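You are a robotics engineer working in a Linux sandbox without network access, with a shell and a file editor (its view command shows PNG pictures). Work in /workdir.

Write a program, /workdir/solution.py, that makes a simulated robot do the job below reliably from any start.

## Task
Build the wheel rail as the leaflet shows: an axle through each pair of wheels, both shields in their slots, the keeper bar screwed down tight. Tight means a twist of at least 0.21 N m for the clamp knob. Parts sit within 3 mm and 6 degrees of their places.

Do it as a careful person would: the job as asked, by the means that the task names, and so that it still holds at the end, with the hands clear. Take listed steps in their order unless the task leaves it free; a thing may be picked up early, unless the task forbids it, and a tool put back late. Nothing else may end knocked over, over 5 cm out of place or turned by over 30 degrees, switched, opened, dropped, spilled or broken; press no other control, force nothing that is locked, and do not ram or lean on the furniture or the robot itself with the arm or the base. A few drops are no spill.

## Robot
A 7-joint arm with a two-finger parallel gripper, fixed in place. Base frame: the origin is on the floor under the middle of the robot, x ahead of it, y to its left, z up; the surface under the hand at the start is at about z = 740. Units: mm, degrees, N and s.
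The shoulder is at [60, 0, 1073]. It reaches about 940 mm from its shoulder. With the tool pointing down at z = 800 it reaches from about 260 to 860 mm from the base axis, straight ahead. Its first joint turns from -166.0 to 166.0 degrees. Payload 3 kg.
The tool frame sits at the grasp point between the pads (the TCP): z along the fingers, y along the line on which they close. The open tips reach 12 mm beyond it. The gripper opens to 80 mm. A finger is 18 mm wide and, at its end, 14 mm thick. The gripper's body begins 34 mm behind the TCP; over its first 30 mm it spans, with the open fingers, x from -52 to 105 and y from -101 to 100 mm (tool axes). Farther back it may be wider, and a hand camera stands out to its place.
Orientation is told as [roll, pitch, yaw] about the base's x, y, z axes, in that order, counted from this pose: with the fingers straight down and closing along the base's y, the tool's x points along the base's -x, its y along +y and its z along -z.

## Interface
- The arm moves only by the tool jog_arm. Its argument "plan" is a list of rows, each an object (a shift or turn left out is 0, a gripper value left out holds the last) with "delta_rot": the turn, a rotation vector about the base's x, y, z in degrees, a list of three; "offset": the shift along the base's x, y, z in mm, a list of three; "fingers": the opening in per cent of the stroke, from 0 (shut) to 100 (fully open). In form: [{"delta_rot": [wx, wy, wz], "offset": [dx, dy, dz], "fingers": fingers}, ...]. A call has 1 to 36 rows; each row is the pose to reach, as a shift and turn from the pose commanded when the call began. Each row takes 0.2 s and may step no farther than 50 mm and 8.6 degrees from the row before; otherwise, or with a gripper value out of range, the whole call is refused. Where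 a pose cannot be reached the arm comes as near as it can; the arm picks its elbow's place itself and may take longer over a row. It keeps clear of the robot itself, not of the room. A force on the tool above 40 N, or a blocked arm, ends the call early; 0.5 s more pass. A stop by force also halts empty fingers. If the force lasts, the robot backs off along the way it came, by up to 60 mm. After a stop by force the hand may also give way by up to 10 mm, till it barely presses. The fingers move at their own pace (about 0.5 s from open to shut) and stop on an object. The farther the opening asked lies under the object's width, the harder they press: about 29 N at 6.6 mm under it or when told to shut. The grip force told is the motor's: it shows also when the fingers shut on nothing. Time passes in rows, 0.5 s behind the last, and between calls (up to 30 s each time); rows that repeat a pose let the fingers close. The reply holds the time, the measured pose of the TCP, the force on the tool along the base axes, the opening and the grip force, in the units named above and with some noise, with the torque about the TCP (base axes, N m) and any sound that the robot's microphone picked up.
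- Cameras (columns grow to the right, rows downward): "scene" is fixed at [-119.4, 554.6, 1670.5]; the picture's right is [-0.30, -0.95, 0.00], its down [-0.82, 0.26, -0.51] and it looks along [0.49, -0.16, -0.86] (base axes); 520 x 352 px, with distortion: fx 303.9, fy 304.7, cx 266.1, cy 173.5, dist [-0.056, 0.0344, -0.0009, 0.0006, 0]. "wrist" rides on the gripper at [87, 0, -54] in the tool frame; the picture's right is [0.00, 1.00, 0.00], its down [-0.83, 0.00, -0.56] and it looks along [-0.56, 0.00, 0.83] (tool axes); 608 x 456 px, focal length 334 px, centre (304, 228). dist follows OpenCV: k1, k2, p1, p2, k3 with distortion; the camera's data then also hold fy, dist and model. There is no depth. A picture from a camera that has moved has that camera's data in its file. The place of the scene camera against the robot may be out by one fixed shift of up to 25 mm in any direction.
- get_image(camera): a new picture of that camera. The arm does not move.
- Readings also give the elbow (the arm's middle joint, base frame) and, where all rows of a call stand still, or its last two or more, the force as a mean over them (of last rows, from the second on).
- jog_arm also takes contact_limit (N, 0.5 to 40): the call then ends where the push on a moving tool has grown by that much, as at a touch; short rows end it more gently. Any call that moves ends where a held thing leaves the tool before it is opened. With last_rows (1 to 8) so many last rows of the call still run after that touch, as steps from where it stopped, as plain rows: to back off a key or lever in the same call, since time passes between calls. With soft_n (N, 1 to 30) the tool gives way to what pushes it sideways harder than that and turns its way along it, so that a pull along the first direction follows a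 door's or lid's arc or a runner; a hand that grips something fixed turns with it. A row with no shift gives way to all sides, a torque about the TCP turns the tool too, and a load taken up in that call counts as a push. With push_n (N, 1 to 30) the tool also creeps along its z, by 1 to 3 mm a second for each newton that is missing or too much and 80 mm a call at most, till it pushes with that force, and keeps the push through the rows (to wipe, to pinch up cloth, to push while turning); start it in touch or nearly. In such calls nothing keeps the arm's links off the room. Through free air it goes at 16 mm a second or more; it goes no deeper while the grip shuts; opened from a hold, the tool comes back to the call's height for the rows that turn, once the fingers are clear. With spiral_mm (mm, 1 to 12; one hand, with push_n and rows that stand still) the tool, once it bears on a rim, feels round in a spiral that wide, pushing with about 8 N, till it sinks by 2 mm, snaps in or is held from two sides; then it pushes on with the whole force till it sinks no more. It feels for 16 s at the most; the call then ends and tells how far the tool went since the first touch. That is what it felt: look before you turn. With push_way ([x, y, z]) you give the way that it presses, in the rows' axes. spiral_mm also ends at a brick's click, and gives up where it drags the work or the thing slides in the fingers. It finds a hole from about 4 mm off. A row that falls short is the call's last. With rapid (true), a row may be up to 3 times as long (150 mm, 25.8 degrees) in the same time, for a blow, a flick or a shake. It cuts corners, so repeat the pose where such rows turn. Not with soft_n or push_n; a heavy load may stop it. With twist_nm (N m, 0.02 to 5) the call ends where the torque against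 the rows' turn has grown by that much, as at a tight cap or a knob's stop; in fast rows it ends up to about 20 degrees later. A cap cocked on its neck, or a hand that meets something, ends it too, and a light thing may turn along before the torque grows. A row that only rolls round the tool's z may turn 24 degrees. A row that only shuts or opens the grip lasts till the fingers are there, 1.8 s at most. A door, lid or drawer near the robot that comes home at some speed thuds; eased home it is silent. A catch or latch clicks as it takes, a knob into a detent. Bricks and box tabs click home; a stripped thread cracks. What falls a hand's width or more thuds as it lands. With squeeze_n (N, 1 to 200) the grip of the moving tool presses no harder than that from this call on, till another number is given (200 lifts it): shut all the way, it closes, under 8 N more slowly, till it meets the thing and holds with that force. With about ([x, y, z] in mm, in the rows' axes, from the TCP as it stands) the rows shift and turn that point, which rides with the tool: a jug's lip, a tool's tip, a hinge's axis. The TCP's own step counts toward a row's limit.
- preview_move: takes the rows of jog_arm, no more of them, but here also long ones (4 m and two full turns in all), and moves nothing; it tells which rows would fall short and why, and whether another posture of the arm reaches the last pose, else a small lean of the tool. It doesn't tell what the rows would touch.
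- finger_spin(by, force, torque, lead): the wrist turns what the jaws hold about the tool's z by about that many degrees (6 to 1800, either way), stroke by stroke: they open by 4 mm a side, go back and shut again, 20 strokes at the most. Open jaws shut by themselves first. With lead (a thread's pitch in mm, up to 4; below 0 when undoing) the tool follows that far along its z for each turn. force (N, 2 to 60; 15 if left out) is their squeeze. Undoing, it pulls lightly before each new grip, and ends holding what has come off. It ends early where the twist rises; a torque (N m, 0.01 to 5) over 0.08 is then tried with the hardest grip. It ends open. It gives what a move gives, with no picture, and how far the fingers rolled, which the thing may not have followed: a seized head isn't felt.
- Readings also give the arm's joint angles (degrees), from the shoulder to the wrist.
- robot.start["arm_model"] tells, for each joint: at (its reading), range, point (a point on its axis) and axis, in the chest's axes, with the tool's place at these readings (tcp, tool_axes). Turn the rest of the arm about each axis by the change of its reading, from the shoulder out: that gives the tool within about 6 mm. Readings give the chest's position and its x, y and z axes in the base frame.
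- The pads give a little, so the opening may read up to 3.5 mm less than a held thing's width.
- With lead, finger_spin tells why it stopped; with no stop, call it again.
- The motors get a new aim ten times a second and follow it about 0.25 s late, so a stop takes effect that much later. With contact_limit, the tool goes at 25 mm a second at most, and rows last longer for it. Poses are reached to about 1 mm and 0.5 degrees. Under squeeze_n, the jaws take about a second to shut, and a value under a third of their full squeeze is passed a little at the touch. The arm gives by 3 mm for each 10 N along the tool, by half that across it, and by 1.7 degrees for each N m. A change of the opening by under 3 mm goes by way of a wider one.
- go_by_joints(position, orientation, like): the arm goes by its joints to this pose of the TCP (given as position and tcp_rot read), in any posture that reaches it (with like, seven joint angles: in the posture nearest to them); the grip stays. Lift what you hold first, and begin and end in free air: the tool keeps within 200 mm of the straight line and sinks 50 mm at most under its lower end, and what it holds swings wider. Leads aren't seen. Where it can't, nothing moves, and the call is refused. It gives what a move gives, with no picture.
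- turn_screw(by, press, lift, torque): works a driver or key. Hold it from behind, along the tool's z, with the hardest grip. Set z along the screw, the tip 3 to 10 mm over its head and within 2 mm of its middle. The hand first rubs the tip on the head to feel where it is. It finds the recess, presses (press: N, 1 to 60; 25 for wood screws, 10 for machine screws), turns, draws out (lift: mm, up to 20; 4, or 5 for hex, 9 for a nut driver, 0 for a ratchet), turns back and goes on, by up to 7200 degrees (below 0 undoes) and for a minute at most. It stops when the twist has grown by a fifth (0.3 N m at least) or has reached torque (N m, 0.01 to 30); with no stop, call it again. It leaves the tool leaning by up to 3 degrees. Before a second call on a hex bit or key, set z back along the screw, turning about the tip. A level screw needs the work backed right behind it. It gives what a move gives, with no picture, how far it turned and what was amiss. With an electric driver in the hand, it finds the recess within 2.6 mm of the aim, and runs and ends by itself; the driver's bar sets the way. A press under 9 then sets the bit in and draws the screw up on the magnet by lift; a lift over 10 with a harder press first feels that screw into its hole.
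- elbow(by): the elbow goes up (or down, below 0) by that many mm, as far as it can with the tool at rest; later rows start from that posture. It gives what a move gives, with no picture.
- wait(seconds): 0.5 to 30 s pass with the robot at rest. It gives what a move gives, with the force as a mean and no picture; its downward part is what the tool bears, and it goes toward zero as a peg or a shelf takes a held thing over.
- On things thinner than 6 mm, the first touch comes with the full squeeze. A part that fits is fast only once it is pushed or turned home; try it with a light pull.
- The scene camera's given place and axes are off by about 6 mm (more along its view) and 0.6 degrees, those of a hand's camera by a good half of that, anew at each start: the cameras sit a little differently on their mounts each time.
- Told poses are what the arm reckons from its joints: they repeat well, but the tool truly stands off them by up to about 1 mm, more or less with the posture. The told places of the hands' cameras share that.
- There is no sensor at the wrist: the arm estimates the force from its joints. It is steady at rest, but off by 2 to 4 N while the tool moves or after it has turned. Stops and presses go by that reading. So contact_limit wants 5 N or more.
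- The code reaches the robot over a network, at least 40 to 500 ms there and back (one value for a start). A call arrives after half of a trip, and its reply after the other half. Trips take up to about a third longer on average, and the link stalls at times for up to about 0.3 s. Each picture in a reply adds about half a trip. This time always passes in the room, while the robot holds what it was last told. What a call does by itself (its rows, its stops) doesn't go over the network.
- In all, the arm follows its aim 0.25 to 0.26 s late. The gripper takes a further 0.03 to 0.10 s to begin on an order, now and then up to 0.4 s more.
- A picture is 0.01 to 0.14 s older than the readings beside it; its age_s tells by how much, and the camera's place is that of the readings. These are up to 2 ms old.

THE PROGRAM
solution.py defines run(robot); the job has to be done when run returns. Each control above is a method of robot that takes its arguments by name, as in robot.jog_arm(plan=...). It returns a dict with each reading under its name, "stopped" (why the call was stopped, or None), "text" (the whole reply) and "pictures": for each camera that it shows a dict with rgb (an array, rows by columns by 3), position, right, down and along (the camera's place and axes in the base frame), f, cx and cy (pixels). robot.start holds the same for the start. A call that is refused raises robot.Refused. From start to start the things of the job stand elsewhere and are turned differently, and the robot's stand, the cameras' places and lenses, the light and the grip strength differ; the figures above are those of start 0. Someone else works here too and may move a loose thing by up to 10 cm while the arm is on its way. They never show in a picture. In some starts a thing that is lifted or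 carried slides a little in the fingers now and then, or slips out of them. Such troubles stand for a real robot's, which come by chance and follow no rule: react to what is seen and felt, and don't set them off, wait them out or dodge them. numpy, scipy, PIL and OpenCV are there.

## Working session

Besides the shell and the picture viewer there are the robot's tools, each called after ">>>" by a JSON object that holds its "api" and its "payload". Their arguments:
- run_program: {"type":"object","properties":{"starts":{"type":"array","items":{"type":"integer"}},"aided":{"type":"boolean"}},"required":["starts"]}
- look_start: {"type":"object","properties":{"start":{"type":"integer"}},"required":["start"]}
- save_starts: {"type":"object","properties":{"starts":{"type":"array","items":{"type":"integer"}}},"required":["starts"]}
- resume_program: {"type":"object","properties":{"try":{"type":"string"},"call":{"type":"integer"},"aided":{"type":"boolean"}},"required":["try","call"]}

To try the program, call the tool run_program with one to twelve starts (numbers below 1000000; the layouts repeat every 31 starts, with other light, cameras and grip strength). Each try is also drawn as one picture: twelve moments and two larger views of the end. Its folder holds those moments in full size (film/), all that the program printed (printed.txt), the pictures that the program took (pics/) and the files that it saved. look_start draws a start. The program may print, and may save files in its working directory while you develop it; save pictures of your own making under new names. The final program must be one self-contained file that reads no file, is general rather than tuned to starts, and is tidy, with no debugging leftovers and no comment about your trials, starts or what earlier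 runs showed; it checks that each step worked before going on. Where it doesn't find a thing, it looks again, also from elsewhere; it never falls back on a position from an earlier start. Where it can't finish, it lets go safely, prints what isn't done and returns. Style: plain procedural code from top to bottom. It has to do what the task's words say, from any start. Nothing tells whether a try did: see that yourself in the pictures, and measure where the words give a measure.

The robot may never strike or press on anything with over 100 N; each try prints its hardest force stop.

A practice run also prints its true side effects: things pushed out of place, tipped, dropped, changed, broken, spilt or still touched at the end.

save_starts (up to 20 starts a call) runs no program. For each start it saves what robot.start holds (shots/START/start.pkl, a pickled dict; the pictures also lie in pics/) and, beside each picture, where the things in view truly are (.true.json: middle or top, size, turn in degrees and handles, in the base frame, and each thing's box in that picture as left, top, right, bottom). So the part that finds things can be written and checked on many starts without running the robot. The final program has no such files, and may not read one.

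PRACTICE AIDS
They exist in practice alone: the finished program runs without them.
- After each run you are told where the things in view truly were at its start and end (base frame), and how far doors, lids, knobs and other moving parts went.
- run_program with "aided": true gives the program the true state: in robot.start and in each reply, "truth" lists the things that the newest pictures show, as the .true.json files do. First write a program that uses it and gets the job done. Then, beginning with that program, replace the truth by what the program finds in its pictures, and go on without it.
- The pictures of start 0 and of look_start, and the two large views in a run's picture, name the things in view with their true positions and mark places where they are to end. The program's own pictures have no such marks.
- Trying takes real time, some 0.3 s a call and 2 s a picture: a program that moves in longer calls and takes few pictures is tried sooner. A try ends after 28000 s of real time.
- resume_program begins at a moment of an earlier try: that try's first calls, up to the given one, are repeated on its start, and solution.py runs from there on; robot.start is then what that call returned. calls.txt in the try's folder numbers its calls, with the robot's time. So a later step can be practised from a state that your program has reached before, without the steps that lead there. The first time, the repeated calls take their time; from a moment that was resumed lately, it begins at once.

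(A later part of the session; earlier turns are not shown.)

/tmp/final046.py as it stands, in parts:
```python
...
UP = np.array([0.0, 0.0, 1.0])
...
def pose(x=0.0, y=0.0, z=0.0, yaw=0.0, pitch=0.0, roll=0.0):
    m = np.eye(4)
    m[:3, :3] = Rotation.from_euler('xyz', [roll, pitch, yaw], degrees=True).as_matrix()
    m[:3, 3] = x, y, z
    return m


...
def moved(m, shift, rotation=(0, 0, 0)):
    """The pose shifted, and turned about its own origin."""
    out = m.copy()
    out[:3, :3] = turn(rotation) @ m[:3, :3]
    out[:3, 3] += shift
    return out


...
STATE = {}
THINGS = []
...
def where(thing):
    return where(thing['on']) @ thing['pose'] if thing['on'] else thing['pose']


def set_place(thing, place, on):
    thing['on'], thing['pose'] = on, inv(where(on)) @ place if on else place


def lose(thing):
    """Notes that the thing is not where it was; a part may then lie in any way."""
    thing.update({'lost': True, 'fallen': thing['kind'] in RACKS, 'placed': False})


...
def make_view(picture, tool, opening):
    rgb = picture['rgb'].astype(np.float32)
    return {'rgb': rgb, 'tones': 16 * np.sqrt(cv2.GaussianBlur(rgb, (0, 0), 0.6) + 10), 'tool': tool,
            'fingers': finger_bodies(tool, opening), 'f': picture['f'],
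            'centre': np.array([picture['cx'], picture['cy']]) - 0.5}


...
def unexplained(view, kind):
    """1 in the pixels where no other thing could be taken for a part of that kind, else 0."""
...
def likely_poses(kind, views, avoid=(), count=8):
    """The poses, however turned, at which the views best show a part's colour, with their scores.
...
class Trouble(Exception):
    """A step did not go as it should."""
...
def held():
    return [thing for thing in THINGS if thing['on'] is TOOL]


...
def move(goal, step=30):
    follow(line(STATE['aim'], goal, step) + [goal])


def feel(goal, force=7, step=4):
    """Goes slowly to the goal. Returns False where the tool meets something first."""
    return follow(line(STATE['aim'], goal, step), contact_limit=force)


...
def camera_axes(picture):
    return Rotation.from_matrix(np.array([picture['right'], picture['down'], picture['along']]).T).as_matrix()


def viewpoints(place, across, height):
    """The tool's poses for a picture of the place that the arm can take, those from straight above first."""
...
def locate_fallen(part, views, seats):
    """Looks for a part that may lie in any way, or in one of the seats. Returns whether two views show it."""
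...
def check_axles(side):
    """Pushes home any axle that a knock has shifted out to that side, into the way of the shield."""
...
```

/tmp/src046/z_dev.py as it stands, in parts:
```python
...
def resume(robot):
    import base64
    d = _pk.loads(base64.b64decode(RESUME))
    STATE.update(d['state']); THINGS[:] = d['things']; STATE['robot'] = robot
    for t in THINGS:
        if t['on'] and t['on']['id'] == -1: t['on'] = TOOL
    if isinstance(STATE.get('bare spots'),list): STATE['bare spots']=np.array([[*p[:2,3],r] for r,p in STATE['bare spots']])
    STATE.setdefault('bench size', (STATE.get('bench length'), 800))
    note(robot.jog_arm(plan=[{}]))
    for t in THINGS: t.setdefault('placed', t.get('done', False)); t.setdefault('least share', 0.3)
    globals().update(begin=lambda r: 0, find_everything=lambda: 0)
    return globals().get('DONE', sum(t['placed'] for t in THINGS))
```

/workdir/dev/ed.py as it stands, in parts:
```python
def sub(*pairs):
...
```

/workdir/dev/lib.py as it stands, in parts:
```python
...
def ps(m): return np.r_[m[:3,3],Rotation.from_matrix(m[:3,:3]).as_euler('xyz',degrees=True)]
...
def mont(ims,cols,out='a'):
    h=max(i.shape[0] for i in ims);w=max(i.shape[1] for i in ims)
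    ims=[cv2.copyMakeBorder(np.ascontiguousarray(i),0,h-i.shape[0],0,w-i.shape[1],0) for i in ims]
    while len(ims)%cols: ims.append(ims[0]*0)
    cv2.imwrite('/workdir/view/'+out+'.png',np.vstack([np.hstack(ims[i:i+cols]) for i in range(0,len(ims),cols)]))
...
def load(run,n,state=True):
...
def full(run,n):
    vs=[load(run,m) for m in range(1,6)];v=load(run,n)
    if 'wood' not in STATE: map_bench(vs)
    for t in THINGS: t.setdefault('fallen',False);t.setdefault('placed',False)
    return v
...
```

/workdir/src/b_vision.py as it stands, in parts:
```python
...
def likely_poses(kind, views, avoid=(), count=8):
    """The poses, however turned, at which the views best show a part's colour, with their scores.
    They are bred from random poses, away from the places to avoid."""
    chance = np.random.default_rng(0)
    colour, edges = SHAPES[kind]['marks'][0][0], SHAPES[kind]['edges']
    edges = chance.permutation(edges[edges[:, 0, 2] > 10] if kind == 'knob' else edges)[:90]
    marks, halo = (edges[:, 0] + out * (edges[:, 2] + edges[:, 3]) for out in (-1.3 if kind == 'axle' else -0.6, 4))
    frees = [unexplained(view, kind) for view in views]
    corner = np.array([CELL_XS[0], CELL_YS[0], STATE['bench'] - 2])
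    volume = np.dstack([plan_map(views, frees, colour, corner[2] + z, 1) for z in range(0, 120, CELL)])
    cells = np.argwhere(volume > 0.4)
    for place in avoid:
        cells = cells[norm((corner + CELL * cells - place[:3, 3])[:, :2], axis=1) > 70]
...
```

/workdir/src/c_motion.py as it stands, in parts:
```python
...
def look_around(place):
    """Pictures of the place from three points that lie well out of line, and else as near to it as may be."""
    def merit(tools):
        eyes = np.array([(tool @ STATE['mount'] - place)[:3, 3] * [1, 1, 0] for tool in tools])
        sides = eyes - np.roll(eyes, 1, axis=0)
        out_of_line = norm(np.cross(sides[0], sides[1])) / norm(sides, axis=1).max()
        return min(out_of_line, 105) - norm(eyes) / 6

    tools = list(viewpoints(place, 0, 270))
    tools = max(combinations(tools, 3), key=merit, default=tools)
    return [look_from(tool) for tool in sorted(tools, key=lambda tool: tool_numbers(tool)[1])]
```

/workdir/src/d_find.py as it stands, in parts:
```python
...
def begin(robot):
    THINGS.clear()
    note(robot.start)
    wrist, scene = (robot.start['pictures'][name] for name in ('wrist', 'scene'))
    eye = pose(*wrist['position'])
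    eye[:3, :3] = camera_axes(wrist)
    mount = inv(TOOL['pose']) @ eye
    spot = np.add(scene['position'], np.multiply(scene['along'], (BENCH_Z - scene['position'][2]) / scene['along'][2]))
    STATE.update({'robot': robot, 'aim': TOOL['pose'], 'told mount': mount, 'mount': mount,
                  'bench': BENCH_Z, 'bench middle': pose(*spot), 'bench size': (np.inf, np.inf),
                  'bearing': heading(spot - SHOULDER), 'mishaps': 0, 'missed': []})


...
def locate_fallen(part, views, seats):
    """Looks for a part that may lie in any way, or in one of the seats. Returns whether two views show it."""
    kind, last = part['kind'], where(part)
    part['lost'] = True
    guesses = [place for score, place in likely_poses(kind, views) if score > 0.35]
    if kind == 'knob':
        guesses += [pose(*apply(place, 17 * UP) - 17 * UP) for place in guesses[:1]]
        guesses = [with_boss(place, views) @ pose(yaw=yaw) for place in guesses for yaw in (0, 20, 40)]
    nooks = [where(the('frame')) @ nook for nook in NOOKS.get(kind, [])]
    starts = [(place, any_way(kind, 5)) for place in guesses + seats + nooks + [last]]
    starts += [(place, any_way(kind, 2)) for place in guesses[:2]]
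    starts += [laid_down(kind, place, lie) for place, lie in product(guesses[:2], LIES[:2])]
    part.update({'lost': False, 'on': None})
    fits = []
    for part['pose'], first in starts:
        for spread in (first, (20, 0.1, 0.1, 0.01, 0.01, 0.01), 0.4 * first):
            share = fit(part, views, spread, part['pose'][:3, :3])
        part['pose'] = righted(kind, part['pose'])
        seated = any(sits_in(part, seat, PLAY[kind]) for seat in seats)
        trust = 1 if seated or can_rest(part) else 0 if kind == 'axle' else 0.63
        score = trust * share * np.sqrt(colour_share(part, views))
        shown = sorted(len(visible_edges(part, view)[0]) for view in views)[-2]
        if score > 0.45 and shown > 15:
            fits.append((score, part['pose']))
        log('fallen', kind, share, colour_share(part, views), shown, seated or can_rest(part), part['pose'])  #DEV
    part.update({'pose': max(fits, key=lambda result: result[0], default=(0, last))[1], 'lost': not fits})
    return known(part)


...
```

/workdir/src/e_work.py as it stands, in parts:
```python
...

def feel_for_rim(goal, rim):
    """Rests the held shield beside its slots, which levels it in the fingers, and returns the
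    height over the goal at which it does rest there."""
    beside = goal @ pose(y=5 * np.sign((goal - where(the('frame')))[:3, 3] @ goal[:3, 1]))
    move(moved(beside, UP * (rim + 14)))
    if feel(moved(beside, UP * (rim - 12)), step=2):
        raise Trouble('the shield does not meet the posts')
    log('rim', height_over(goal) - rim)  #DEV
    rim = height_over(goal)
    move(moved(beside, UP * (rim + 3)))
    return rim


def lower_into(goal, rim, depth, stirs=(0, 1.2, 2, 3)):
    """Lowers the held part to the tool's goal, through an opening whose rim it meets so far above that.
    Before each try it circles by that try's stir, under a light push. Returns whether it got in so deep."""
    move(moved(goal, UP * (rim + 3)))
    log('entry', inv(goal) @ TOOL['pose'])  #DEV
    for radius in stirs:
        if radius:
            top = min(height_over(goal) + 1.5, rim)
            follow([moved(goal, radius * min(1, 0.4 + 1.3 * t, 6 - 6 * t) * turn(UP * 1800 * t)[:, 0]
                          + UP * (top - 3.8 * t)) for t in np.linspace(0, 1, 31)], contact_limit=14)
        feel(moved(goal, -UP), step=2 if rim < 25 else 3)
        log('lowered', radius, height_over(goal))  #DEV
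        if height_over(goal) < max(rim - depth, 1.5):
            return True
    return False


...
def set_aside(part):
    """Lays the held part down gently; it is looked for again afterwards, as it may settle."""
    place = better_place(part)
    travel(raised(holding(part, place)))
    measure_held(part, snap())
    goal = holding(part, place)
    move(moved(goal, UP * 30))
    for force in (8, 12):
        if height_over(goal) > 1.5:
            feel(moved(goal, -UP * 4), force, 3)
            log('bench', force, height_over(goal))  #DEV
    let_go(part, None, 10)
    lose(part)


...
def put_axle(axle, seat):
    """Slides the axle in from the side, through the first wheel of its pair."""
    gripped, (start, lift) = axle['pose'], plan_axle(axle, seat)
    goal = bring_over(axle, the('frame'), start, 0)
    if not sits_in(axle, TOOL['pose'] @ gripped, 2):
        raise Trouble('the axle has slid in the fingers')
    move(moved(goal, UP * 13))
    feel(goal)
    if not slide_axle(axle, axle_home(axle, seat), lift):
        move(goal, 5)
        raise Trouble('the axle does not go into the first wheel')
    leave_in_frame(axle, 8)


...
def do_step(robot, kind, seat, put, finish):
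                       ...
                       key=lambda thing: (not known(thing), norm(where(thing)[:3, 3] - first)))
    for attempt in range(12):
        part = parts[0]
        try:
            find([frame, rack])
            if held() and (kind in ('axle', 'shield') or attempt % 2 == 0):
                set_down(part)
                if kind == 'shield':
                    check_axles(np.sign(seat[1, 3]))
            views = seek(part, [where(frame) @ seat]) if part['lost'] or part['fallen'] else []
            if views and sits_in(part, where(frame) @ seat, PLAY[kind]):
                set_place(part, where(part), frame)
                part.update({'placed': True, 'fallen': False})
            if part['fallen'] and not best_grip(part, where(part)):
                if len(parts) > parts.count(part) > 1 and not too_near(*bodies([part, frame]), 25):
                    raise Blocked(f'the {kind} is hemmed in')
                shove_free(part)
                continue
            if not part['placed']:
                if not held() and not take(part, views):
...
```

>>> {"api": "run_program", "payload": {"starts": [166]}}

```text
start 166: the program ran to its end; ended at 798 s after 367 calls; force stops 0; side effects: none; picture: runs/047_start166/film.png
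truly, at the start (base frame, mm): wheel rail frame middle [463.0, 520.0, 764.0], turned -34.0 degrees; rail wheel middle [76.0, 634.0, 779.0], turned -40.0 degrees; rail wheel middle [143.0, 577.0, 779.0], turned -40.0 degrees; rail wheel middle [116.0, 681.0, 779.0], turned -40.0 degrees; rail wheel middle [183.0, 624.0, 779.0], turned -40.0 degrees; rail wheel middle [156.0, 729.0, 779.0], turned -40.0 degrees; rail wheel middle [223.0, 672.0, 779.0], turned -40.0 degrees; rail wheel middle [196.0, 776.0, 779.0], turned -40.0 degrees; rail wheel middle [263.0, 719.0, 779.0], turned -40.0 degrees; steel axle middle [605.0, 267.0, 766.0], turned -54.0 degrees; steel axle middle [630.0, 231.0, 766.0], turned -54.0 degrees; steel axle middle [656.0, 195.0, 766.0], turned -54.0 degrees; steel axle middle [681.0, 159.0, 766.0], turned -54.0 degrees; side shield middle [291.0, 357.0, 768.0], turned -46.0 degrees; side shield middle [321.0, 386.0, 768.0], turned -46.0 degrees; keeper bar middle [352.0, 417.0, 764.0], turned -46.0 degrees
truly, at the end (base frame, mm): wheel rail frame middle [462.0, 520.0, 764.0], turned -34.0 degrees; rail wheel middle [371.0, 556.0, 783.0], turned -34.0 degrees; rail wheel middle [393.0, 589.0, 783.0], turned -34.0 degrees; rail wheel middle [424.0, 521.0, 783.0], turned -34.0 degrees; rail wheel middle [447.0, 554.0, 783.0], turned -34.0 degrees; rail wheel middle [478.0, 485.0, 783.0], turned -34.0 degrees; rail wheel middle [500.0, 518.0, 783.0], turned -34.0 degrees; rail wheel middle [531.0, 451.0, 783.0], turned -34.0 degrees; rail wheel middle [553.0, 483.0, 783.0], turned -34.0 degrees; steel axle middle [436.0, 538.0, 784.0], turned -34.0 degrees; steel axle middle [489.0, 502.0, 784.0], turned -34.0 degrees; steel axle middle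 [542.0, 467.0, 784.0], turned -34.0 degrees; side shield middle [434.0, 478.0, 775.0], turned -34.0 degrees; side shield middle [491.0, 561.0, 775.0], turned -34.0 degrees; keeper bar middle [463.0, 520.0, 787.0], turned -34.0 degrees; clamp knob middle [314.0, 619.0, 784.0], turned 139.0 degrees
The wheel rail is built.
```

```bash
cd /workdir; cat > solution.py <<'E'
def run(robot):
    print(robot.start['text'])
    print(robot.wait(seconds=0.5)['text'])
E
grep -n "pic \|wheel" runs/047_start166/log.txt | head -40; grep -n "#DEV" src/*.py | cut -c1-170
```

```text
4:6   pic 1
6:9   pic 2
8:12   pic 3
10:15   pic 4
12:18   pic 5
21:18 locate wheel tray 0.00 0.00 [0.00 0.00 5000.0 0.00 0.00 0.00]
22:18 locate wheel tray 0.84 0.98 [166.9 679.3 740.0 -0.00 0.00 -40.3]
23:18 locate wheel tray 0.62 0.77 [207.0 726.6 740.0 -0.00 -0.00 -40.3]
24:18 locate wheel tray 0.60 0.69 [126.8 631.9 740.0 0.00 -0.00 -40.3]
48:28   pic 6
50:31   pic 7
52:35   pic 8
54:39   pic 9
58:44   pic 10
59:44 measure wheel tray 0.79 1.00 [0.49 0.69 0.00 0.00 0.00 0.06]
60:44 measure wheel 0.93 1.00 [1.41 -0.51 0.01 -0.00 -0.00 0.02]
64:49 gripped wheel 19.90 [-0.09 0.42 -0.05] [583.1 81.9 799.6 57.9 0.00 0.00] 20.00 True
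67:54   pic 11
69:54 held wheel 0.84 [0.75 0.08 -1.32] [-0.01 0.00 0.03]
77:62   pic 12
79:62 measure wheel 0.94 0.86 [1.40 0.46 0.04 -0.00 0.00 0.12]
80:62 ==== DONE 1 wheel
82:66   pic 13
83:66 measure wheel tray 0.73 1.00 [0.38 -0.19 0.00 0.00 0.00 -0.03]
84:66 measure wheel 0.95 1.00 [1.37 -0.41 0.01 -0.00 0.00 0.06]
88:71 gripped wheel 19.90 [0.01 -0.25 0.55] [634.1 88.6 799.6 51.2 0.00 0.00] 20.00 True
91:75   pic 14
93:75 held wheel 0.88 [0.23 0.08 -1.27] [-0.01 -0.00 0.02]
101:84   pic 15
103:84 measure wheel 0.95 0.86 [1.52 -0.27 0.28 -0.00 0.00 -0.02]
104:84 ==== DONE 2 wheel
106:86   pic 16
107:86 measure wheel tray 0.69 0.96 [-0.40 -0.44 0.00 -0.00 0.00 0.05]
108:86 measure wheel 0.95 1.00 [1.37 0.05 0.02 0.00 0.00 -0.06]
112:92 gripped wheel 19.80 [0.77 0.05 0.15] [636.5 78.9 799.7 60.8 0.00 0.00] 20.00 True
115:96   pic 17
117:96 held wheel 0.84 [0.91 -0.02 -0.91] [0.06 0.00 -0.04]
125:105   pic 18
127:105 measure wheel 0.96 1.00 [1.50 -0.04 0.93 -0.00 -0.00 -0.05]
128:105 ==== DONE 3 wheel
src/b_vision.py:381:    log('    . fits', np.array([f[0] for f in fits])) if len(fits) > 1 else 0  #DEV
src/c_motion.py:140:        trace(len(rows), options, miss, miss_turn)  #DEV
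src/c_motion.py:190:        log('straightened', reply['joint angles'], STATE['reply']['joint angles'])  #DEV
src/c_motion.py:221:    log('    . ways', np.array([w[0] for w in ways])) if ways[0][0] else 0  #DEV
src/c_motion.py:243:    keep(tool)  #DEV
src/d_find.py:81:        log('locate', kind, share, colour, where(thing))  #DEV
src/d_find.py:165:        log('fallen', kind, share, colour_share(part, views), shown, seated or can_rest(part), part['pose'])  #DEV
src/d_find.py:202:                    log('sought', kind, part['fallen'], where(part))  #DEV
src/d_find.py:235:    log('bench', STATE['bench middle'], STATE['bench size'], len(STATE['bare spots']))  #DEV
src/d_find.py:254:    log('blobs', inv(STATE['told mount']) @ inv(pads['pose']) @ STATE['mount'])  #DEV
src/d_find.py:258:        log('pads', share, inv(STATE['told mount']) @ STATE['mount'])  #DEV
src/d_find.py:276:        log('calibrate', share, where(frame), inv(STATE['told mount']) @ STATE['mount'])  #DEV
src/d_find.py:310:    log('measure', thing['kind'], share, colour_share(thing, views), inv(before) @ where(thing))  #DEV
src/e_work.py:140:        log('    . jammed', STATE['opening'])  #DEV
src/e_work.py:142:    log('gripped', kind, STATE['opening'], off, tool_numbers(grip['tool']), grip['span'], grip['final'])  #DEV
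src/e_work.py:154:        log('axle at', part['pose'])  #DEV
src/e_work.py:181:    log('held', part['kind'], share, (part['pose'] - gripped)[:3, 3], turn_between(gripped, part['pose']))  #DEV
src/e_work.py:212:    log('rim', height_over(goal) - rim)  #DEV
src/e_work.py:222:    log('entry', inv(goal) @ TOOL['pose'])  #DEV
src/e_work.py:229:        log('lowered', radius, height_over(goal))  #DEV
src/e_work.py:309:            log('bench', force, height_over(goal))  #DEV
src/e_work.py:376:    log('dragging', tool, shift, pressing)  #DEV
src/e_work.py:469:        log('axle in', aside, up, short)  #DEV
src/e_work.py:519:    log('axle home', short)  #DEV
src/e_work.py:534:        log('axle check', inv(seat) @ axle['pose'])  #DEV
src/e_work.py:556:    log('first stroke', knob['strokes'])  #DEV
src/e_work.py:572:    if 'FAST' in globals(): return  #DEV
src/e_work.py:576:        log('spun', knob['strokes'], STATE['opening'])  #DEV
src/e_work.py:586:            log('turned', knob['strokes'], angle, STATE['opening'], STATE['reply']['torque'][2])  #DEV
src/e_work.py:591:    log('released', STATE['reply']['torque'][2])  #DEV
src/e_work.py:643:            log('TROUBLE', trouble, TOOL['pose'], STATE['opening']); snap()  #DEV
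src/e_work.py:666:        if 'RESUME' in globals(): done = resume(robot)  #DEV
src/e_work.py:671:            log('==== DONE', done, STEPS[done - 1][0])  #DEV
```

>>> {"api": "resume_program", "payload": {"try": "046_start166", "call": 70}}

```text
start 166: the program ran to its end; ended at 132 s after 1 calls; force stops 0; side effects: none; picture: runs/048_start166/film.png
truly, at the start (base frame, mm): wheel rail frame middle [463.0, 520.0, 764.0], turned -34.0 degrees; rail wheel middle [76.0, 634.0, 779.0], turned -40.0 degrees; rail wheel middle [143.0, 577.0, 779.0], turned -40.0 degrees; rail wheel middle [116.0, 681.0, 779.0], turned -40.0 degrees; rail wheel middle [183.0, 624.0, 779.0], turned -40.0 degrees; rail wheel middle [156.0, 729.0, 779.0], turned -40.0 degrees; rail wheel middle [223.0, 672.0, 779.0], turned -40.0 degrees; rail wheel middle [196.0, 776.0, 779.0], turned -40.0 degrees; rail wheel middle [263.0, 719.0, 779.0], turned -40.0 degrees; steel axle middle [605.0, 267.0, 766.0], turned -54.0 degrees; steel axle middle [630.0, 231.0, 766.0], turned -54.0 degrees; steel axle middle [656.0, 195.0, 766.0], turned -54.0 degrees; steel axle middle [681.0, 159.0, 766.0], turned -54.0 degrees; side shield middle [291.0, 357.0, 768.0], turned -46.0 degrees; side shield middle [321.0, 386.0, 768.0], turned -46.0 degrees; keeper bar middle [352.0, 417.0, 764.0], turned -46.0 degrees
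truly, at the end (base frame, mm): wheel rail frame middle [463.0, 520.0, 764.0], turned -34.0 degrees; rail wheel middle [387.0, 562.0, 805.0], turned -72.0 degrees; rail wheel middle [396.0, 590.0, 783.0], turned -34.0 degrees; rail wheel middle [116.0, 681.0, 779.0], turned -40.0 degrees; rail wheel middle [183.0, 624.0, 779.0], turned -40.0 degrees; rail wheel middle [156.0, 729.0, 779.0], turned -40.0 degrees; rail wheel middle [223.0, 672.0, 779.0], turned -40.0 degrees; rail wheel middle [196.0, 776.0, 779.0], turned -40.0 degrees; rail wheel middle [263.0, 719.0, 779.0], turned -40.0 degrees; steel axle middle [605.0, 267.0, 766.0], turned -54.0 degrees; steel axle middle [630.0, 231.0, 766.0], turned -54.0 degrees; steel axle middle [656.0, 195.0, 766.0], turned -54.0 degrees; steel axle middle [681.0, 159.0, 766.0], turned -54.0 degrees; side shield middle [291.0, 357.0, 768.0], turned -46.0 degrees; side shield middle [321.0, 386.0, 768.0], turned -46.0 degrees; keeper bar middle [352.0, 417.0, 764.0], turned -46.0 degrees
clock: 130.3
position: [-77.6, 407.9, 1099.9]
tcp_rot: [8.4, 20.2, 110.0]
ft_force: [2.1, -0.2, -0.4]
mean force: [2.08, -0.48, -0.35]
torque: [-0.15, 0.34, -0.13]
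opening: 80.0
grip_force: 0.1
joint angles: [84.7, -9.1, 19.6, 121.5, 9.2, 88.1, -6.9]
elbow: [35.0, 29.1, 1397.1]
joints allow a turn about the tool's z of: [120.0, -200.0]
chest position: [0.0, -0.1, 1072.9]
chest axes: [[1.0, 0.0, 0.0], [0.0, 1.0, 0.0], [0.0, 0.0, 1.0]]
clock: 131.6
position: [-77.3, 407.9, 1099.9]
tcp_rot: [8.4, 20.2, 110.0]
ft_force: [1.9, -0.1, -0.6]
mean force: [1.87, -0.26, -0.68]
torque: [-0.16, 0.32, -0.14]
opening: 80.0
grip_force: 0.0
joint angles: [84.7, -9.1, 19.6, 121.5, 9.2, 88.1, -6.9]
elbow: [35.0, 29.1, 1397.1]
chest position: [0.0, -0.1, 1072.9]
chest axes: [[1.0, 0.0, 0.0], [0.0, 1.0, 0.0], [0.0, 0.0, 1.0]]
```

>>> {"api": "resume_program", "payload": {"try": "046_start166", "call": 72}}

```text
start 166: the program ran to its end; ended at 144 s after 1 calls; force stops 0; side effects: none; picture: runs/049_start166/film.png
truly, at the start (base frame, mm): wheel rail frame middle [463.0, 520.0, 764.0], turned -34.0 degrees; rail wheel middle [76.0, 634.0, 779.0], turned -40.0 degrees; rail wheel middle [143.0, 577.0, 779.0], turned -40.0 degrees; rail wheel middle [116.0, 681.0, 779.0], turned -40.0 degrees; rail wheel middle [183.0, 624.0, 779.0], turned -40.0 degrees; rail wheel middle [156.0, 729.0, 779.0], turned -40.0 degrees; rail wheel middle [223.0, 672.0, 779.0], turned -40.0 degrees; rail wheel middle [196.0, 776.0, 779.0], turned -40.0 degrees; rail wheel middle [263.0, 719.0, 779.0], turned -40.0 degrees; steel axle middle [605.0, 267.0, 766.0], turned -54.0 degrees; steel axle middle [630.0, 231.0, 766.0], turned -54.0 degrees; steel axle middle [656.0, 195.0, 766.0], turned -54.0 degrees; steel axle middle [681.0, 159.0, 766.0], turned -54.0 degrees; side shield middle [291.0, 357.0, 768.0], turned -46.0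 degrees; side shield middle [321.0, 386.0, 768.0], turned -46.0 degrees; keeper bar middle [352.0, 417.0, 764.0], turned -46.0 degrees
truly, at the end (base frame, mm): wheel rail frame middle [463.0, 520.0, 764.0], turned -34.0 degrees; rail wheel middle [387.0, 562.0, 805.0], turned -72.0 degrees; rail wheel middle [396.0, 590.0, 783.0], turned -34.0 degrees; rail wheel middle [116.0, 681.0, 779.0], turned -40.0 degrees; rail wheel middle [183.0, 624.0, 779.0], turned -40.0 degrees; rail wheel middle [156.0, 729.0, 779.0], turned -40.0 degrees; rail wheel middle [223.0, 672.0, 779.0], turned -40.0 degrees; rail wheel middle [196.0, 776.0, 779.0], turned -40.0 degrees; rail wheel middle [263.0, 719.0, 779.0], turned -40.0 degrees; steel axle middle [605.0, 267.0, 766.0], turned -54.0 degrees; steel axle middle [630.0, 231.0, 766.0], turned -54.0 degrees; steel axle middle [656.0, 195.0, 766.0], turned -54.0 degrees; steel axle middle [681.0, 159.0, 766.0], turned -54.0 degrees; side shield middle [291.0, 357.0, 768.0], turned -46.0 degrees; side shield middle [321.0, 386.0, 768.0], turned -46.0 degrees; keeper bar middle [352.0, 417.0, 764.0], turned -46.0 degrees
clock: 142.6
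position: [181.5, 625.9, 881.4]
tcp_rot: [0.0, 0.0, 139.5]
ft_force: [0.6, -0.3, 0.2]
mean force: [0.8, 0.19, -0.26]
torque: [0.0, 0.13, 0.01]
opening: 33.8
grip_force: 0.1
joint angles: [74.5, 29.0, 4.8, 107.5, -3.4, 43.6, -58.3]
elbow: [113.0, 219.1, 1309.1]
joints allow a turn about the tool's z of: [210.0, -180.0]
chest position: [0.0, -0.1, 1072.9]
chest axes: [[1.0, 0.0, 0.0], [0.0, 1.0, 0.0], [0.0, 0.0, 1.0]]
clock: 143.8
position: [181.3, 626.0, 881.6]
tcp_rot: [-0.1, 0.0, 139.5]
ft_force: [0.9, -0.2, 0.5]
mean force: [0.86, -0.16, 0.48]
torque: [-0.05, 0.17, 0.01]
opening: 33.8
grip_force: 0.0
joint angles: [74.6, 29.0, 4.8, 107.5, -3.4, 43.6, -58.3]
elbow: [112.9, 218.8, 1310.1]
chest position: [0.0, -0.1, 1072.9]
chest axes: [[1.0, 0.0, 0.0], [0.0, 1.0, 0.0], [0.0, 0.0, 1.0]]
```

>>> {"api": "resume_program", "payload": {"try": "046_start166", "call": 81}}

```text
start 166: the program ran to its end; ended at 161 s after 1 calls; force stops 0; side effects: none; picture: runs/050_start166/film.png
truly, at the start (base frame, mm): wheel rail frame middle [463.0, 520.0, 764.0], turned -34.0 degrees; rail wheel middle [76.0, 634.0, 779.0], turned -40.0 degrees; rail wheel middle [143.0, 577.0, 779.0], turned -40.0 degrees; rail wheel middle [116.0, 681.0, 779.0], turned -40.0 degrees; rail wheel middle [183.0, 624.0, 779.0], turned -40.0 degrees; rail wheel middle [156.0, 729.0, 779.0], turned -40.0 degrees; rail wheel middle [223.0, 672.0, 779.0], turned -40.0 degrees; rail wheel middle [196.0, 776.0, 779.0], turned -40.0 degrees; rail wheel middle [263.0, 719.0, 779.0], turned -40.0 degrees; steel axle middle [605.0, 267.0, 766.0], turned -54.0 degrees; steel axle middle [630.0, 231.0, 766.0], turned -54.0 degrees; steel axle middle [656.0, 195.0, 766.0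], turned -54.0 degrees; steel axle middle [681.0, 159.0, 766.0], turned -54.0 degrees; side shield middle [291.0, 357.0, 768.0], turned -46.0 degrees; side shield middle [321.0, 386.0, 768.0], turned -46.0 degrees; keeper bar middle [352.0, 417.0, 764.0], turned -46.0 degrees
truly, at the end (base frame, mm): wheel rail frame middle [463.0, 520.0, 764.0], turned -34.0 degrees; rail wheel middle [387.0, 562.0, 805.0], turned -72.0 degrees; rail wheel middle [395.0, 590.0, 783.0], turned -34.0 degrees; rail wheel middle [116.0, 681.0, 779.0], turned -40.0 degrees; rail wheel middle [338.0, 507.0, 757.0], turned -48.0 degrees; rail wheel middle [156.0, 729.0, 779.0], turned -40.0 degrees; rail wheel middle [223.0, 672.0, 779.0], turned -40.0 degrees; rail wheel middle [196.0, 776.0, 779.0], turned -40.0 degrees; steel axle middle [605.0, 267.0, 766.0], turned -54.0 degrees; steel axle middle [630.0, 231.0, 766.0], turned -54.0 degrees; steel axle middle [656.0, 195.0, 766.0], turned -54.0 degrees; steel axle middle [681.0, 159.0, 766.0], turned -54.0 degrees; side shield middle [291.0, 357.0, 768.0], turned -46.0 degrees; side shield middle [321.0, 386.0, 768.0], turned -46.0 degrees; keeper bar middle [352.0, 417.0, 764.0], turned -46.0 degrees; clamp knob middle [551.0, 182.0, 759.0], turned 83.0 degrees
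clock: 159.9
position: [375.6, 557.4, 898.7]
tcp_rot: [-1.2, 0.0, -33.9]
ft_force: [9.3, -4.3, 3.2]
mean force: [9.35, -4.29, 3.0]
torque: [-0.06, 1.47, -0.74]
opening: 0.0
grip_force: 15.9
joint angles: [84.8, 31.2, -26.8, 104.9, 18.1, 49.4, 82.9]
elbow: [118.0, 222.1, 1305.1]
joints allow a turn about the tool's z of: [50.0, -330.0]
chest position: [0.0, -0.1, 1072.9]
chest axes: [[1.0, 0.0, 0.0], [0.0, 1.0, 0.0], [0.0, 0.0, 1.0]]
clock: 161.1
position: [375.6, 557.4, 898.7]
tcp_rot: [-1.2, 0.0, -33.9]
ft_force: [9.5, -4.2, 3.1]
mean force: [9.53, -4.28, 3.16]
torque: [-0.07, 1.5, -0.72]
opening: 0.0
grip_force: 15.8
joint angles: [84.8, 31.2, -26.8, 104.9, 18.1, 49.4, 82.9]
elbow: [118.0, 222.1, 1305.1]
chest position: [0.0, -0.1, 1072.9]
chest axes: [[1.0, 0.0, 0.0], [0.0, 1.0, 0.0], [0.0, 0.0, 1.0]]
```

>>> {"api": "resume_program", "payload": {"try": "046_start166", "call": 94}}

```text
start 166: the program ran to its end; ended at 190 s after 1 calls; force stops 0; side effects: none; picture: runs/051_start166/film.png
truly, at the start (base frame, mm): wheel rail frame middle [463.0, 520.0, 764.0], turned -34.0 degrees; rail wheel middle [76.0, 634.0, 779.0], turned -40.0 degrees; rail wheel middle [143.0, 577.0, 779.0], turned -40.0 degrees; rail wheel middle [116.0, 681.0, 779.0], turned -40.0 degrees; rail wheel middle [183.0, 624.0, 779.0], turned -40.0 degrees; rail wheel middle [156.0, 729.0, 779.0], turned -40.0 degrees; rail wheel middle [223.0, 672.0, 779.0], turned -40.0 degrees; rail wheel middle [196.0, 776.0, 779.0], turned -40.0 degrees; rail wheel middle [263.0, 719.0, 779.0], turned -40.0 degrees; steel axle middle [605.0, 267.0, 766.0], turned -54.0 degrees; steel axle middle [630.0, 231.0, 766.0], turned -54.0 degrees; steel axle middle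 [656.0, 195.0, 766.0], turned -54.0 degrees; steel axle middle [681.0, 159.0, 766.0], turned -54.0 degrees; side shield middle [291.0, 357.0, 768.0], turned -46.0 degrees; side shield middle [321.0, 386.0, 768.0], turned -46.0 degrees; keeper bar middle [352.0, 417.0, 764.0], turned -46.0 degrees
truly, at the end (base frame, mm): wheel rail frame middle [463.0, 520.0, 764.0], turned -34.0 degrees; rail wheel middle [387.0, 562.0, 805.0], turned -72.0 degrees; rail wheel middle [395.0, 590.0, 783.0], turned -34.0 degrees; rail wheel middle [116.0, 681.0, 779.0], turned -40.0 degrees; rail wheel middle [338.0, 507.0, 757.0], turned -48.0 degrees; rail wheel middle [156.0, 729.0, 779.0], turned -40.0 degrees; rail wheel middle [223.0, 672.0, 779.0], turned -40.0 degrees; rail wheel middle [196.0, 776.0, 779.0], turned -40.0 degrees; steel axle middle [605.0, 267.0, 766.0], turned -54.0 degrees; steel axle middle [630.0, 231.0, 766.0], turned -54.0 degrees; steel axle middle [656.0, 195.0, 766.0], turned -54.0 degrees; steel axle middle [681.0, 159.0, 766.0], turned -54.0 degrees; side shield middle [291.0, 357.0, 768.0], turned -46.0 degrees; side shield middle [321.0, 386.0, 768.0], turned -46.0 degrees; keeper bar middle [352.0, 417.0, 764.0], turned -46.0 degrees; clamp knob middle [551.0, 182.0, 759.0], turned 83.0 degrees
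clock: 188.3
position: [372.8, 557.0, 906.3]
tcp_rot: [-0.4, -0.3, -33.5]
ft_force: [7.2, -4.4, 4.9]
mean force: [7.55, -4.58, 4.68]
torque: [-0.18, 1.2, -0.66]
opening: 0.0
grip_force: 15.9
joint angles: [86.8, 30.2, -28.6, 106.0, 18.4, 48.9, 82.6]
elbow: [112.0, 219.1, 1310.1]
joints allow a turn about the tool's z of: [50.0, -330.0]
chest position: [0.0, -0.1, 1072.9]
chest axes: [[1.0, 0.0, 0.0], [0.0, 1.0, 0.0], [0.0, 0.0, 1.0]]
clock: 189.5
position: [372.8, 557.0, 906.4]
tcp_rot: [-0.4, -0.3, -33.5]
ft_force: [7.0, -4.4, 5.2]
mean force: [7.0, -4.44, 5.18]
torque: [-0.17, 1.15, -0.7]
opening: 0.0
grip_force: 15.8
joint angles: [86.8, 30.2, -28.6, 106.0, 18.4, 48.9, 82.6]
elbow: [112.0, 219.1, 1310.1]
chest position: [0.0, -0.1, 1072.9]
chest axes: [[1.0, 0.0, 0.0], [0.0, 1.0, 0.0], [0.0, 0.0, 1.0]]
```

```bash
cd /workdir; cp /tmp/final046.py solution.py; sed -n 20,80p dev/lib.py; cat runs/046_start166/pics/055_wrist.json; python - <<'E'
import cv2,numpy as np
ims=[cv2.imread(f'/workdir/runs/046_start166/pics/{n:03d}_wrist.png')[::-1,::-1] for n in (55,57,60,105)]
cv2.imwrite('/tmp/a.png',np.vstack([np.hstack(ims[:2]),np.hstack(ims[2:])]))
E
```

```text
    if crop: im=im[int(crop[1]*sc):int(crop[3]*sc),int(crop[0]*sc):int(crop[2]*sc)]
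    return im
def mont(ims,cols,out='a'):
    h=max(i.shape[0] for i in ims);w=max(i.shape[1] for i in ims)
    ims=[cv2.copyMakeBorder(np.ascontiguousarray(i),0,h-i.shape[0],0,w-i.shape[1],0) for i in ims]
    while len(ims)%cols: ims.append(ims[0]*0)
    cv2.imwrite('/workdir/view/'+out+'.png',np.vstack([np.hstack(ims[i:i+cols]) for i in range(0,len(ims),cols)]))
def tune(kind,build,par,pairs,steps=(1,.4,.15),spread=None,axes=None):
    """pairs: (thing, views). coordinate search on sizes"""
    def score(p,w):
        SHAPES[kind]=make_shape(build(**p),step=1.2);s=[]
        for t,vs in pairs:
            for u,_ in pairs: u['lost']=u.get('solo') and u is not t
            for v in vs:
                P,q,n=visible_edges(t,v)
                if len(P): g=edge_profiles(v,q,n,3);k=np.exp(-.5*(np.arange(-6,7)/2/w)**2);s.append(np.sqrt(g+3)@k/k.sum())
        return np.concatenate(s).mean()
    for st,w in zip(steps,(1.2,.6,.3)):
        for rep in range(2):
            score(par,w)
            if spread:
                for t,vs in pairs:
                    for u,_ in pairs: u['lost']=u.get('solo') and u is not t
                    t['share']=fit(t,vs,spread)
            b=score(par,w)
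            for k in par:
                for d in (st,-st):
                    n=0
                    while n<5 and (s:=score({**par,k:par[k]+d},w))>b: b=s;par[k]+=d;n+=1
                    if n: break
    score(par,w);print(kind,{k:round(v,2) for k,v in par.items()})
    for t,_ in pairs: print('  ',ps(t['pose']),round(t.get('share',0),2))
import json,os
def load(run,n,state=True):
    run=glob.glob(f'/workdir/runs/{run}')[0]
    d=pickle.load(open(f'{run}/v{n:03d}.pkl','rb'))
    fs=sorted(glob.glob(run+'/pics/*_wrist.png'));fs=fs[1:]
    v=make_view({'rgb':cv2.imread(fs[n-1])[:,:,::-1],'f':333.8,'cx':304,'cy':228},d['tool'],d['opening'])
    if state:
        STATE.clear();STATE['missed']=[];STATE.update(d['state']);THINGS[:]=d['things'];TOOL['pose']=d['TOOL']['pose']
        if isinstance(STATE.get('bare spots'),list): STATE['bare spots']=np.array([[*p[:2,3],r] for r,p in STATE['bare spots']])
        if 'bench size' not in STATE: STATE['bench size']=(STATE.get('bench length',1400),800)
        for t in THINGS:
            if t['on'] and t['on']['id']==-1: t['on']=TOOL
    return v
def log(*a): print(*[ps(x) if getattr(x,'shape',0)==(4,4) else round(x,2) if isinstance(x,float) else x for x in a])
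def full(run,n):
    vs=[load(run,m) for m in range(1,6)];v=load(run,n)
    if 'wood' not in STATE: map_bench(vs)
    for t in THINGS: t.setdefault('fallen',False);t.setdefault('placed',False)
    return v
import re
def picof(run,key,k=0):
    n=0;out=[]
    for l in open(f'runs/{run}/log.txt'):
        m=re.search(r'pic (\d+)',l)
        if m: n=int(m[1])
        if key in l: out.append(n)
    return out[k]
{"position": [483.9, 435.6, 959.1], "right": [-0.7146, 0.3977, 0.5756], "down": [0.6262, 0.7304, 0.2728], "along": [-0.3119, 0.5554, -0.7709], "f": 333.8, "cx": 304.0, "cy": 228.0, "age_s": 0.039}
```

View /tmp/a.png

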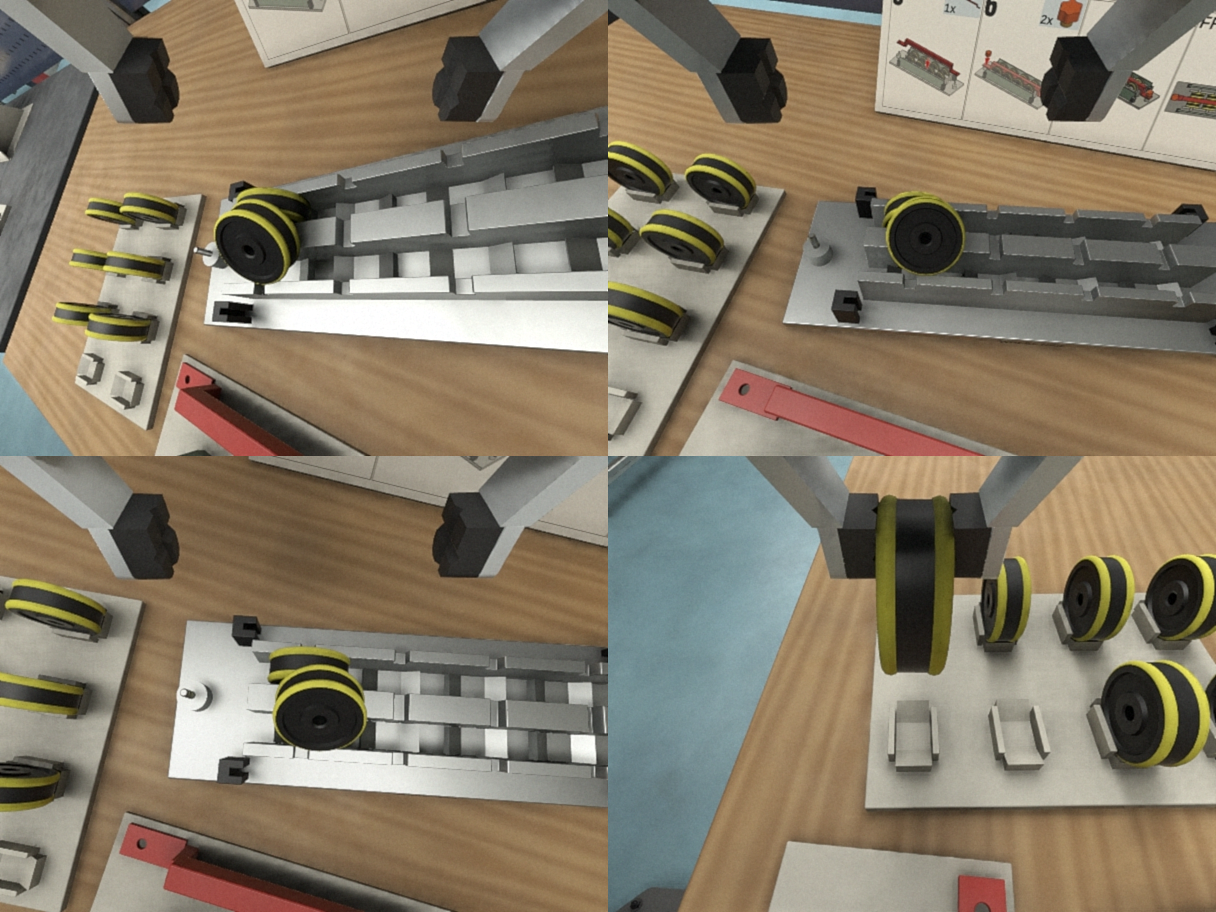

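```bash
cd /workdir; cat >> dev/lib.py <<'E'
def raw(run,n,opening=80):
    p=json.load(open(f'/workdir/runs/{run}/pics/{n:03d}_wrist.json'));p['rgb']=cv2.imread(f'/workdir/runs/{run}/pics/{n:03d}_wrist.png')[:,:,::-1]
    eye=pose(*p['position']);eye[:3,:3]=camera_axes(p)
    return make_view(p,eye@inv(STATE['told mount']),opening)
E
cat > /tmp/t166.py <<'E'
exec(open('dev/lib.py').read())
full('047_start166',14)
part=held()[0];set_place(part,where(part),None);lose(part)
vs=[raw('046_start166',n) for n in (55,57,60)]
for s,p in likely_poses('wheel',vs): print(round(s,2),ps(p))
print(locate_fallen(part,vs,[]),ps(where(part)))
mont([(v['rgb'][::-1,::-1,::-1]*(0.3+0.7*unexplained(v,'wheel')[::-1,::-1,None])).astype('B') for v in vs],3)
E
python /tmp/t166.py
```

```text
0.33 [ 383.16  557.88  810.85   89.55   24.96 -137.02]
0.33 [ 384.3   558.79  808.27   75.11   26.99 -147.3 ]
0.32 [381.87 555.49 814.93 -71.69 -27.42  19.52]
0.33 [ 384.1   558.01  811.71 -108.94  -48.71   96.36]
0.32 [384.31 559.85 808.93 -97.65 -54.41  68.25]
0.32 [ 385.64  561.13  806.5  -129.08  -26.16  118.91]
0.31 [ 383.48  558.05  809.47   31.79   61.09 -172.06]
0.3 [ 382.42  556.68  813.79  104.12   17.82 -112.89]
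fallen wheel 0.3 0.11 156 False [376.42 558.9  865.98  -2.12   0.   146.96]
False [372.17 556.43 860.15   0.2    0.   146.2 ]
```

```bash
cd /workdir; cat dev/inject.py; cat dev/ev.sh; cat dev/rec.sh; cat dev/tip.py; sed -i 's/if score > 0.35\]/if score > 0.25]/' src/d_find.py; python /tmp/t166.py
```

```text
FAST = 1
_real_step = do_step
class _Dropper:
    def __init__(s, robot): s.r = robot; s.armed = None
    def __getattr__(s, n): return getattr(s.r, n)
    def jog_arm(s, plan, **o):
        if s.armed is not None and held() and len(plan) > 5 and not o:
            k = min(s.armed, len(plan) - 3); s.armed = None; w = held()[0]['width']
            rows = [dict(r, fingers=0 if i <= k else (w + 6) / .8) for i, r in enumerate(plan[:k + 3])]
            s.r.jog_arm(plan=rows); s.r.wait(seconds=0.5)
            rep = s.r.jog_arm(plan=[{'fingers': 0}] * 2)
            log('INJECTED', k)
            return dict(rep, stopped='left the tool')
        return s.r.jog_arm(plan=plan, **o)
def run(robot):
    robot = _Dropper(robot)
    if 'RESUME' in globals(): resume(robot)
    begin(robot); find_everything()
    rng = np.random.default_rng(int(STATE['reply']['position'][0] * 10) + SEED)
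    for i in WHICH:
        robot.armed = int(rng.choice(ROWS)) if i in DROP else None
        ok = do_step(robot, *STEPS[i])
        log('==== DONE' if ok else '==== FAILED', i, STEPS[i][0])
        if not ok: print('FAILED', i); break
    clear_hand(robot)
grep "sought\|TROUBLE\|gripped\|====\|INJ\|leant" $1/log.txt | cut -c1-${2:-120}
for r in runs/$1_*; do echo $r; grep "INJ\|sought\|TROUBLE\|====\|gripped\|dragging" $r/log.txt | awk '{ if ($2=="INJECTED") {printf "\n  %s I%s:", $1,$3; on=1} else if (!on) next; else if ($2=="sought") printf " %s(%s z%s r%s p%s)", $3, substr($4,1,1), $7, $8, $9; else if ($2=="TROUBLE") { if ($6!="slipped" || seen) printf " !%s-%s-%s-%s", $4,$5,$6,$7; seen=1 } else if ($2=="gripped") printf " g%s%s", $4, substr($NF,1,1); else if ($2=="dragging") printf " DRAG"; else {printf " %s", $3; on=0; seen=0}}' | cut -c1-${2:-330}; echo; done

FAST = 1
def run(robot):
    if 'RESUME' in globals(): resume(robot)
    begin(robot); find_everything()
    rng = np.random.default_rng(int(STATE['reply']['position'][0] * 10) + SEED)
    for i in WHICH:
        kind = STEPS[i][0]
        if i in DROP:
            part = min((t for t in things(kind) if not t['placed']), key=lambda t: (not known(t), distance_out(where(t))))
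            try:
                take(part, [])
                up = moved(STATE['aim'], UP * rng.uniform(35, 90) + np.r_[rng.uniform(-25, 25, 2), 0])
                move(moved(STATE['aim'], UP * 35)); move(up @ pose(roll=rng.choice((-1, 1)) * rng.uniform(25, 42)))
                set_place(part, where(part), None); set_fingers(40); robot.wait(seconds=1); lose(part)
                log('INJECTED', 0)
            except Trouble as t: log('harness', t)
        ok = do_step(robot, *STEPS[i])
        log('==== DONE' if ok else '==== FAILED', i, STEPS[i][0])
        if not ok: print('FAILED', i); break
    clear_hand(robot)
0.33 [ 383.16  557.88  810.85   89.55   24.96 -137.02]
0.33 [ 384.3   558.79  808.27   75.11   26.99 -147.3 ]
0.32 [381.87 555.49 814.93 -71.69 -27.42  19.52]
0.33 [ 384.1   558.01  811.71 -108.94  -48.71   96.36]
0.32 [384.31 559.85 808.93 -97.65 -54.41  68.25]
0.32 [ 385.64  561.13  806.5  -129.08  -26.16  118.91]
0.31 [ 383.48  558.05  809.47   31.79   61.09 -172.06]
0.3 [ 382.42  556.68  813.79  104.12   17.82 -112.89]
fallen wheel 0.44 0.71 128 False [385.38 562.1  805.32  64.89  -0.   147.47]
fallen wheel 0.56 0.61 143 False [387.03 564.48 804.75  53.52   0.   146.54]
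fallen wheel 0.56 0.72 151 True [385.24 561.91 808.48 -46.07   0.   -30.94]
fallen wheel 0.8 0.8 148 True [386.06 562.81 805.69 -43.02  -0.   -32.47]
fallen wheel 0.82 0.78 152 True [386.22 562.73 805.55 -43.33  -0.   -33.65]
fallen wheel 0.82 0.79 154 True [386.16 562.81 805.47 -43.32   0.   -33.5 ]
fallen wheel 0.47 0.51 142 False [384.31 560.38 807.13  18.89   0.   156.93]
fallen wheel 0.49 0.56 129 False [385.55 560.65 809.01  65.83   0.   130.23]
fallen wheel 0.3 0.11 156 False [376.4  558.89 865.99  -2.11   0.   146.96]
fallen wheel 0.47 0.57 129 False [385.58 560.5  809.73  65.54  -0.   132.32]
fallen wheel 0.44 0.62 146 True [384.23 560.93 807.11  58.5    0.   156.68]
fallen wheel 0.3 0.18 86 False [ 385.86  560.1   779.17   -0.02    0.   -146.12]
fallen wheel 0.44 0.07 25 False [383.47 557.91 761.33  89.97  -0.   124.6 ]
fallen wheel 0.27 0.13 86 False [ 378.91  566.27  779.21   -0.01    0.   -156.56]
fallen wheel 0.49 0.07 19 False [ 386.33  556.73  761.35   89.98    0.   -171.73]
True [386.16 562.81 805.47 -43.32   0.   -33.5 ]
```

```bash
cd /workdir; cat dev/ed.py; python - <<'E'
exec(open('dev/ed.py').read())
sub('''def feel_for_rim(goal, rim):''','''def descend(goal):
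    """Goes down to the goal. While a fallen part is missing it may lie below, so the hand then feels its way."""
    if not any(thing['fallen'] and thing['lost'] for thing in THINGS):
        move(goal)
    elif not feel(goal):
        raise Trouble('something lies in the way')


def feel_for_rim(goal, rim):''',
'''    move(moved(beside, UP * (rim + 14)))''','''    descend(moved(beside, UP * (rim + 14)))''',
'''    move(moved(goal, UP * (rim + 3)))''','''    descend(moved(goal, UP * (rim + 3)))''',
'''    move(moved(goal, UP * 30))''','''    descend(moved(goal, UP * 30))''',
'''    move(moved(goal, UP * 13))''','''    descend(moved(goal, UP * 13))''',
'''                    check_axles(np.sign(seat[1, 3]))
''','''                    check_axles(np.sign(seat[1, 3]))
                parts.sort(key=known)
                part = parts[0]
''',
'''    chance = np.random.default_rng(0)
    colour, edges''','''    chance = STATE['chance']
    colour, edges''',
"""'mishaps': 0, 'missed': []})""","""'mishaps': 0, 'missed': [],
                  'chance': np.random.default_rng(0)})""",
'''    tools = list(viewpoints(place, 0, 270))''','''    tools = list(viewpoints(place, 0, STATE['chance'].uniform(250, 280)))''')
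E
sed -i "s/STATE.clear();STATE\['missed'\]=\[\];/STATE.clear();STATE['missed']=[];STATE['chance']=np.random.default_rng(int(os.environ.get('SEED',0)));/" dev/lib.py
sed -i "s/^    STATE.setdefault('bench size'/    STATE.setdefault('chance', np.random.default_rng(0)); STATE.setdefault('bench size'/" src/z_dev.py
for s in 1 2 3 4 5; do SEED=$s python /tmp/t166.py | tail -1; done
```

```text
def sub(*pairs):
    import glob
    for a,b in zip(pairs[::2],pairs[1::2]):
        key=a[0] if isinstance(a,tuple) else a
        hits=[f for f in sorted(glob.glob('/workdir/src/*.py')) for _ in range(open(f).read().count(key))]
        if len(hits)!=1: print('!! SKIPPED',len(hits),key[:70]);continue
        s=open(hits[0]).read()
        if isinstance(a,tuple):
            i=s.index(a[0]);j=s.index(a[1],i+1) if a[1] else len(s);s=s[:i]+b+s[j:]
        else: s=s.replace(a,b)
        open(hits[0],'w').write(s)
True [386.16 562.76 805.47 -43.39   0.   -33.46]
True [386.1  562.84 805.36  43.32  -0.   146.56]
True [386.15 562.78 805.37  43.39   0.   146.53]
True [386.13 562.79 805.43 -43.36   0.   -33.47]
True [386.1  562.75 805.37  43.73   0.   146.42]
```

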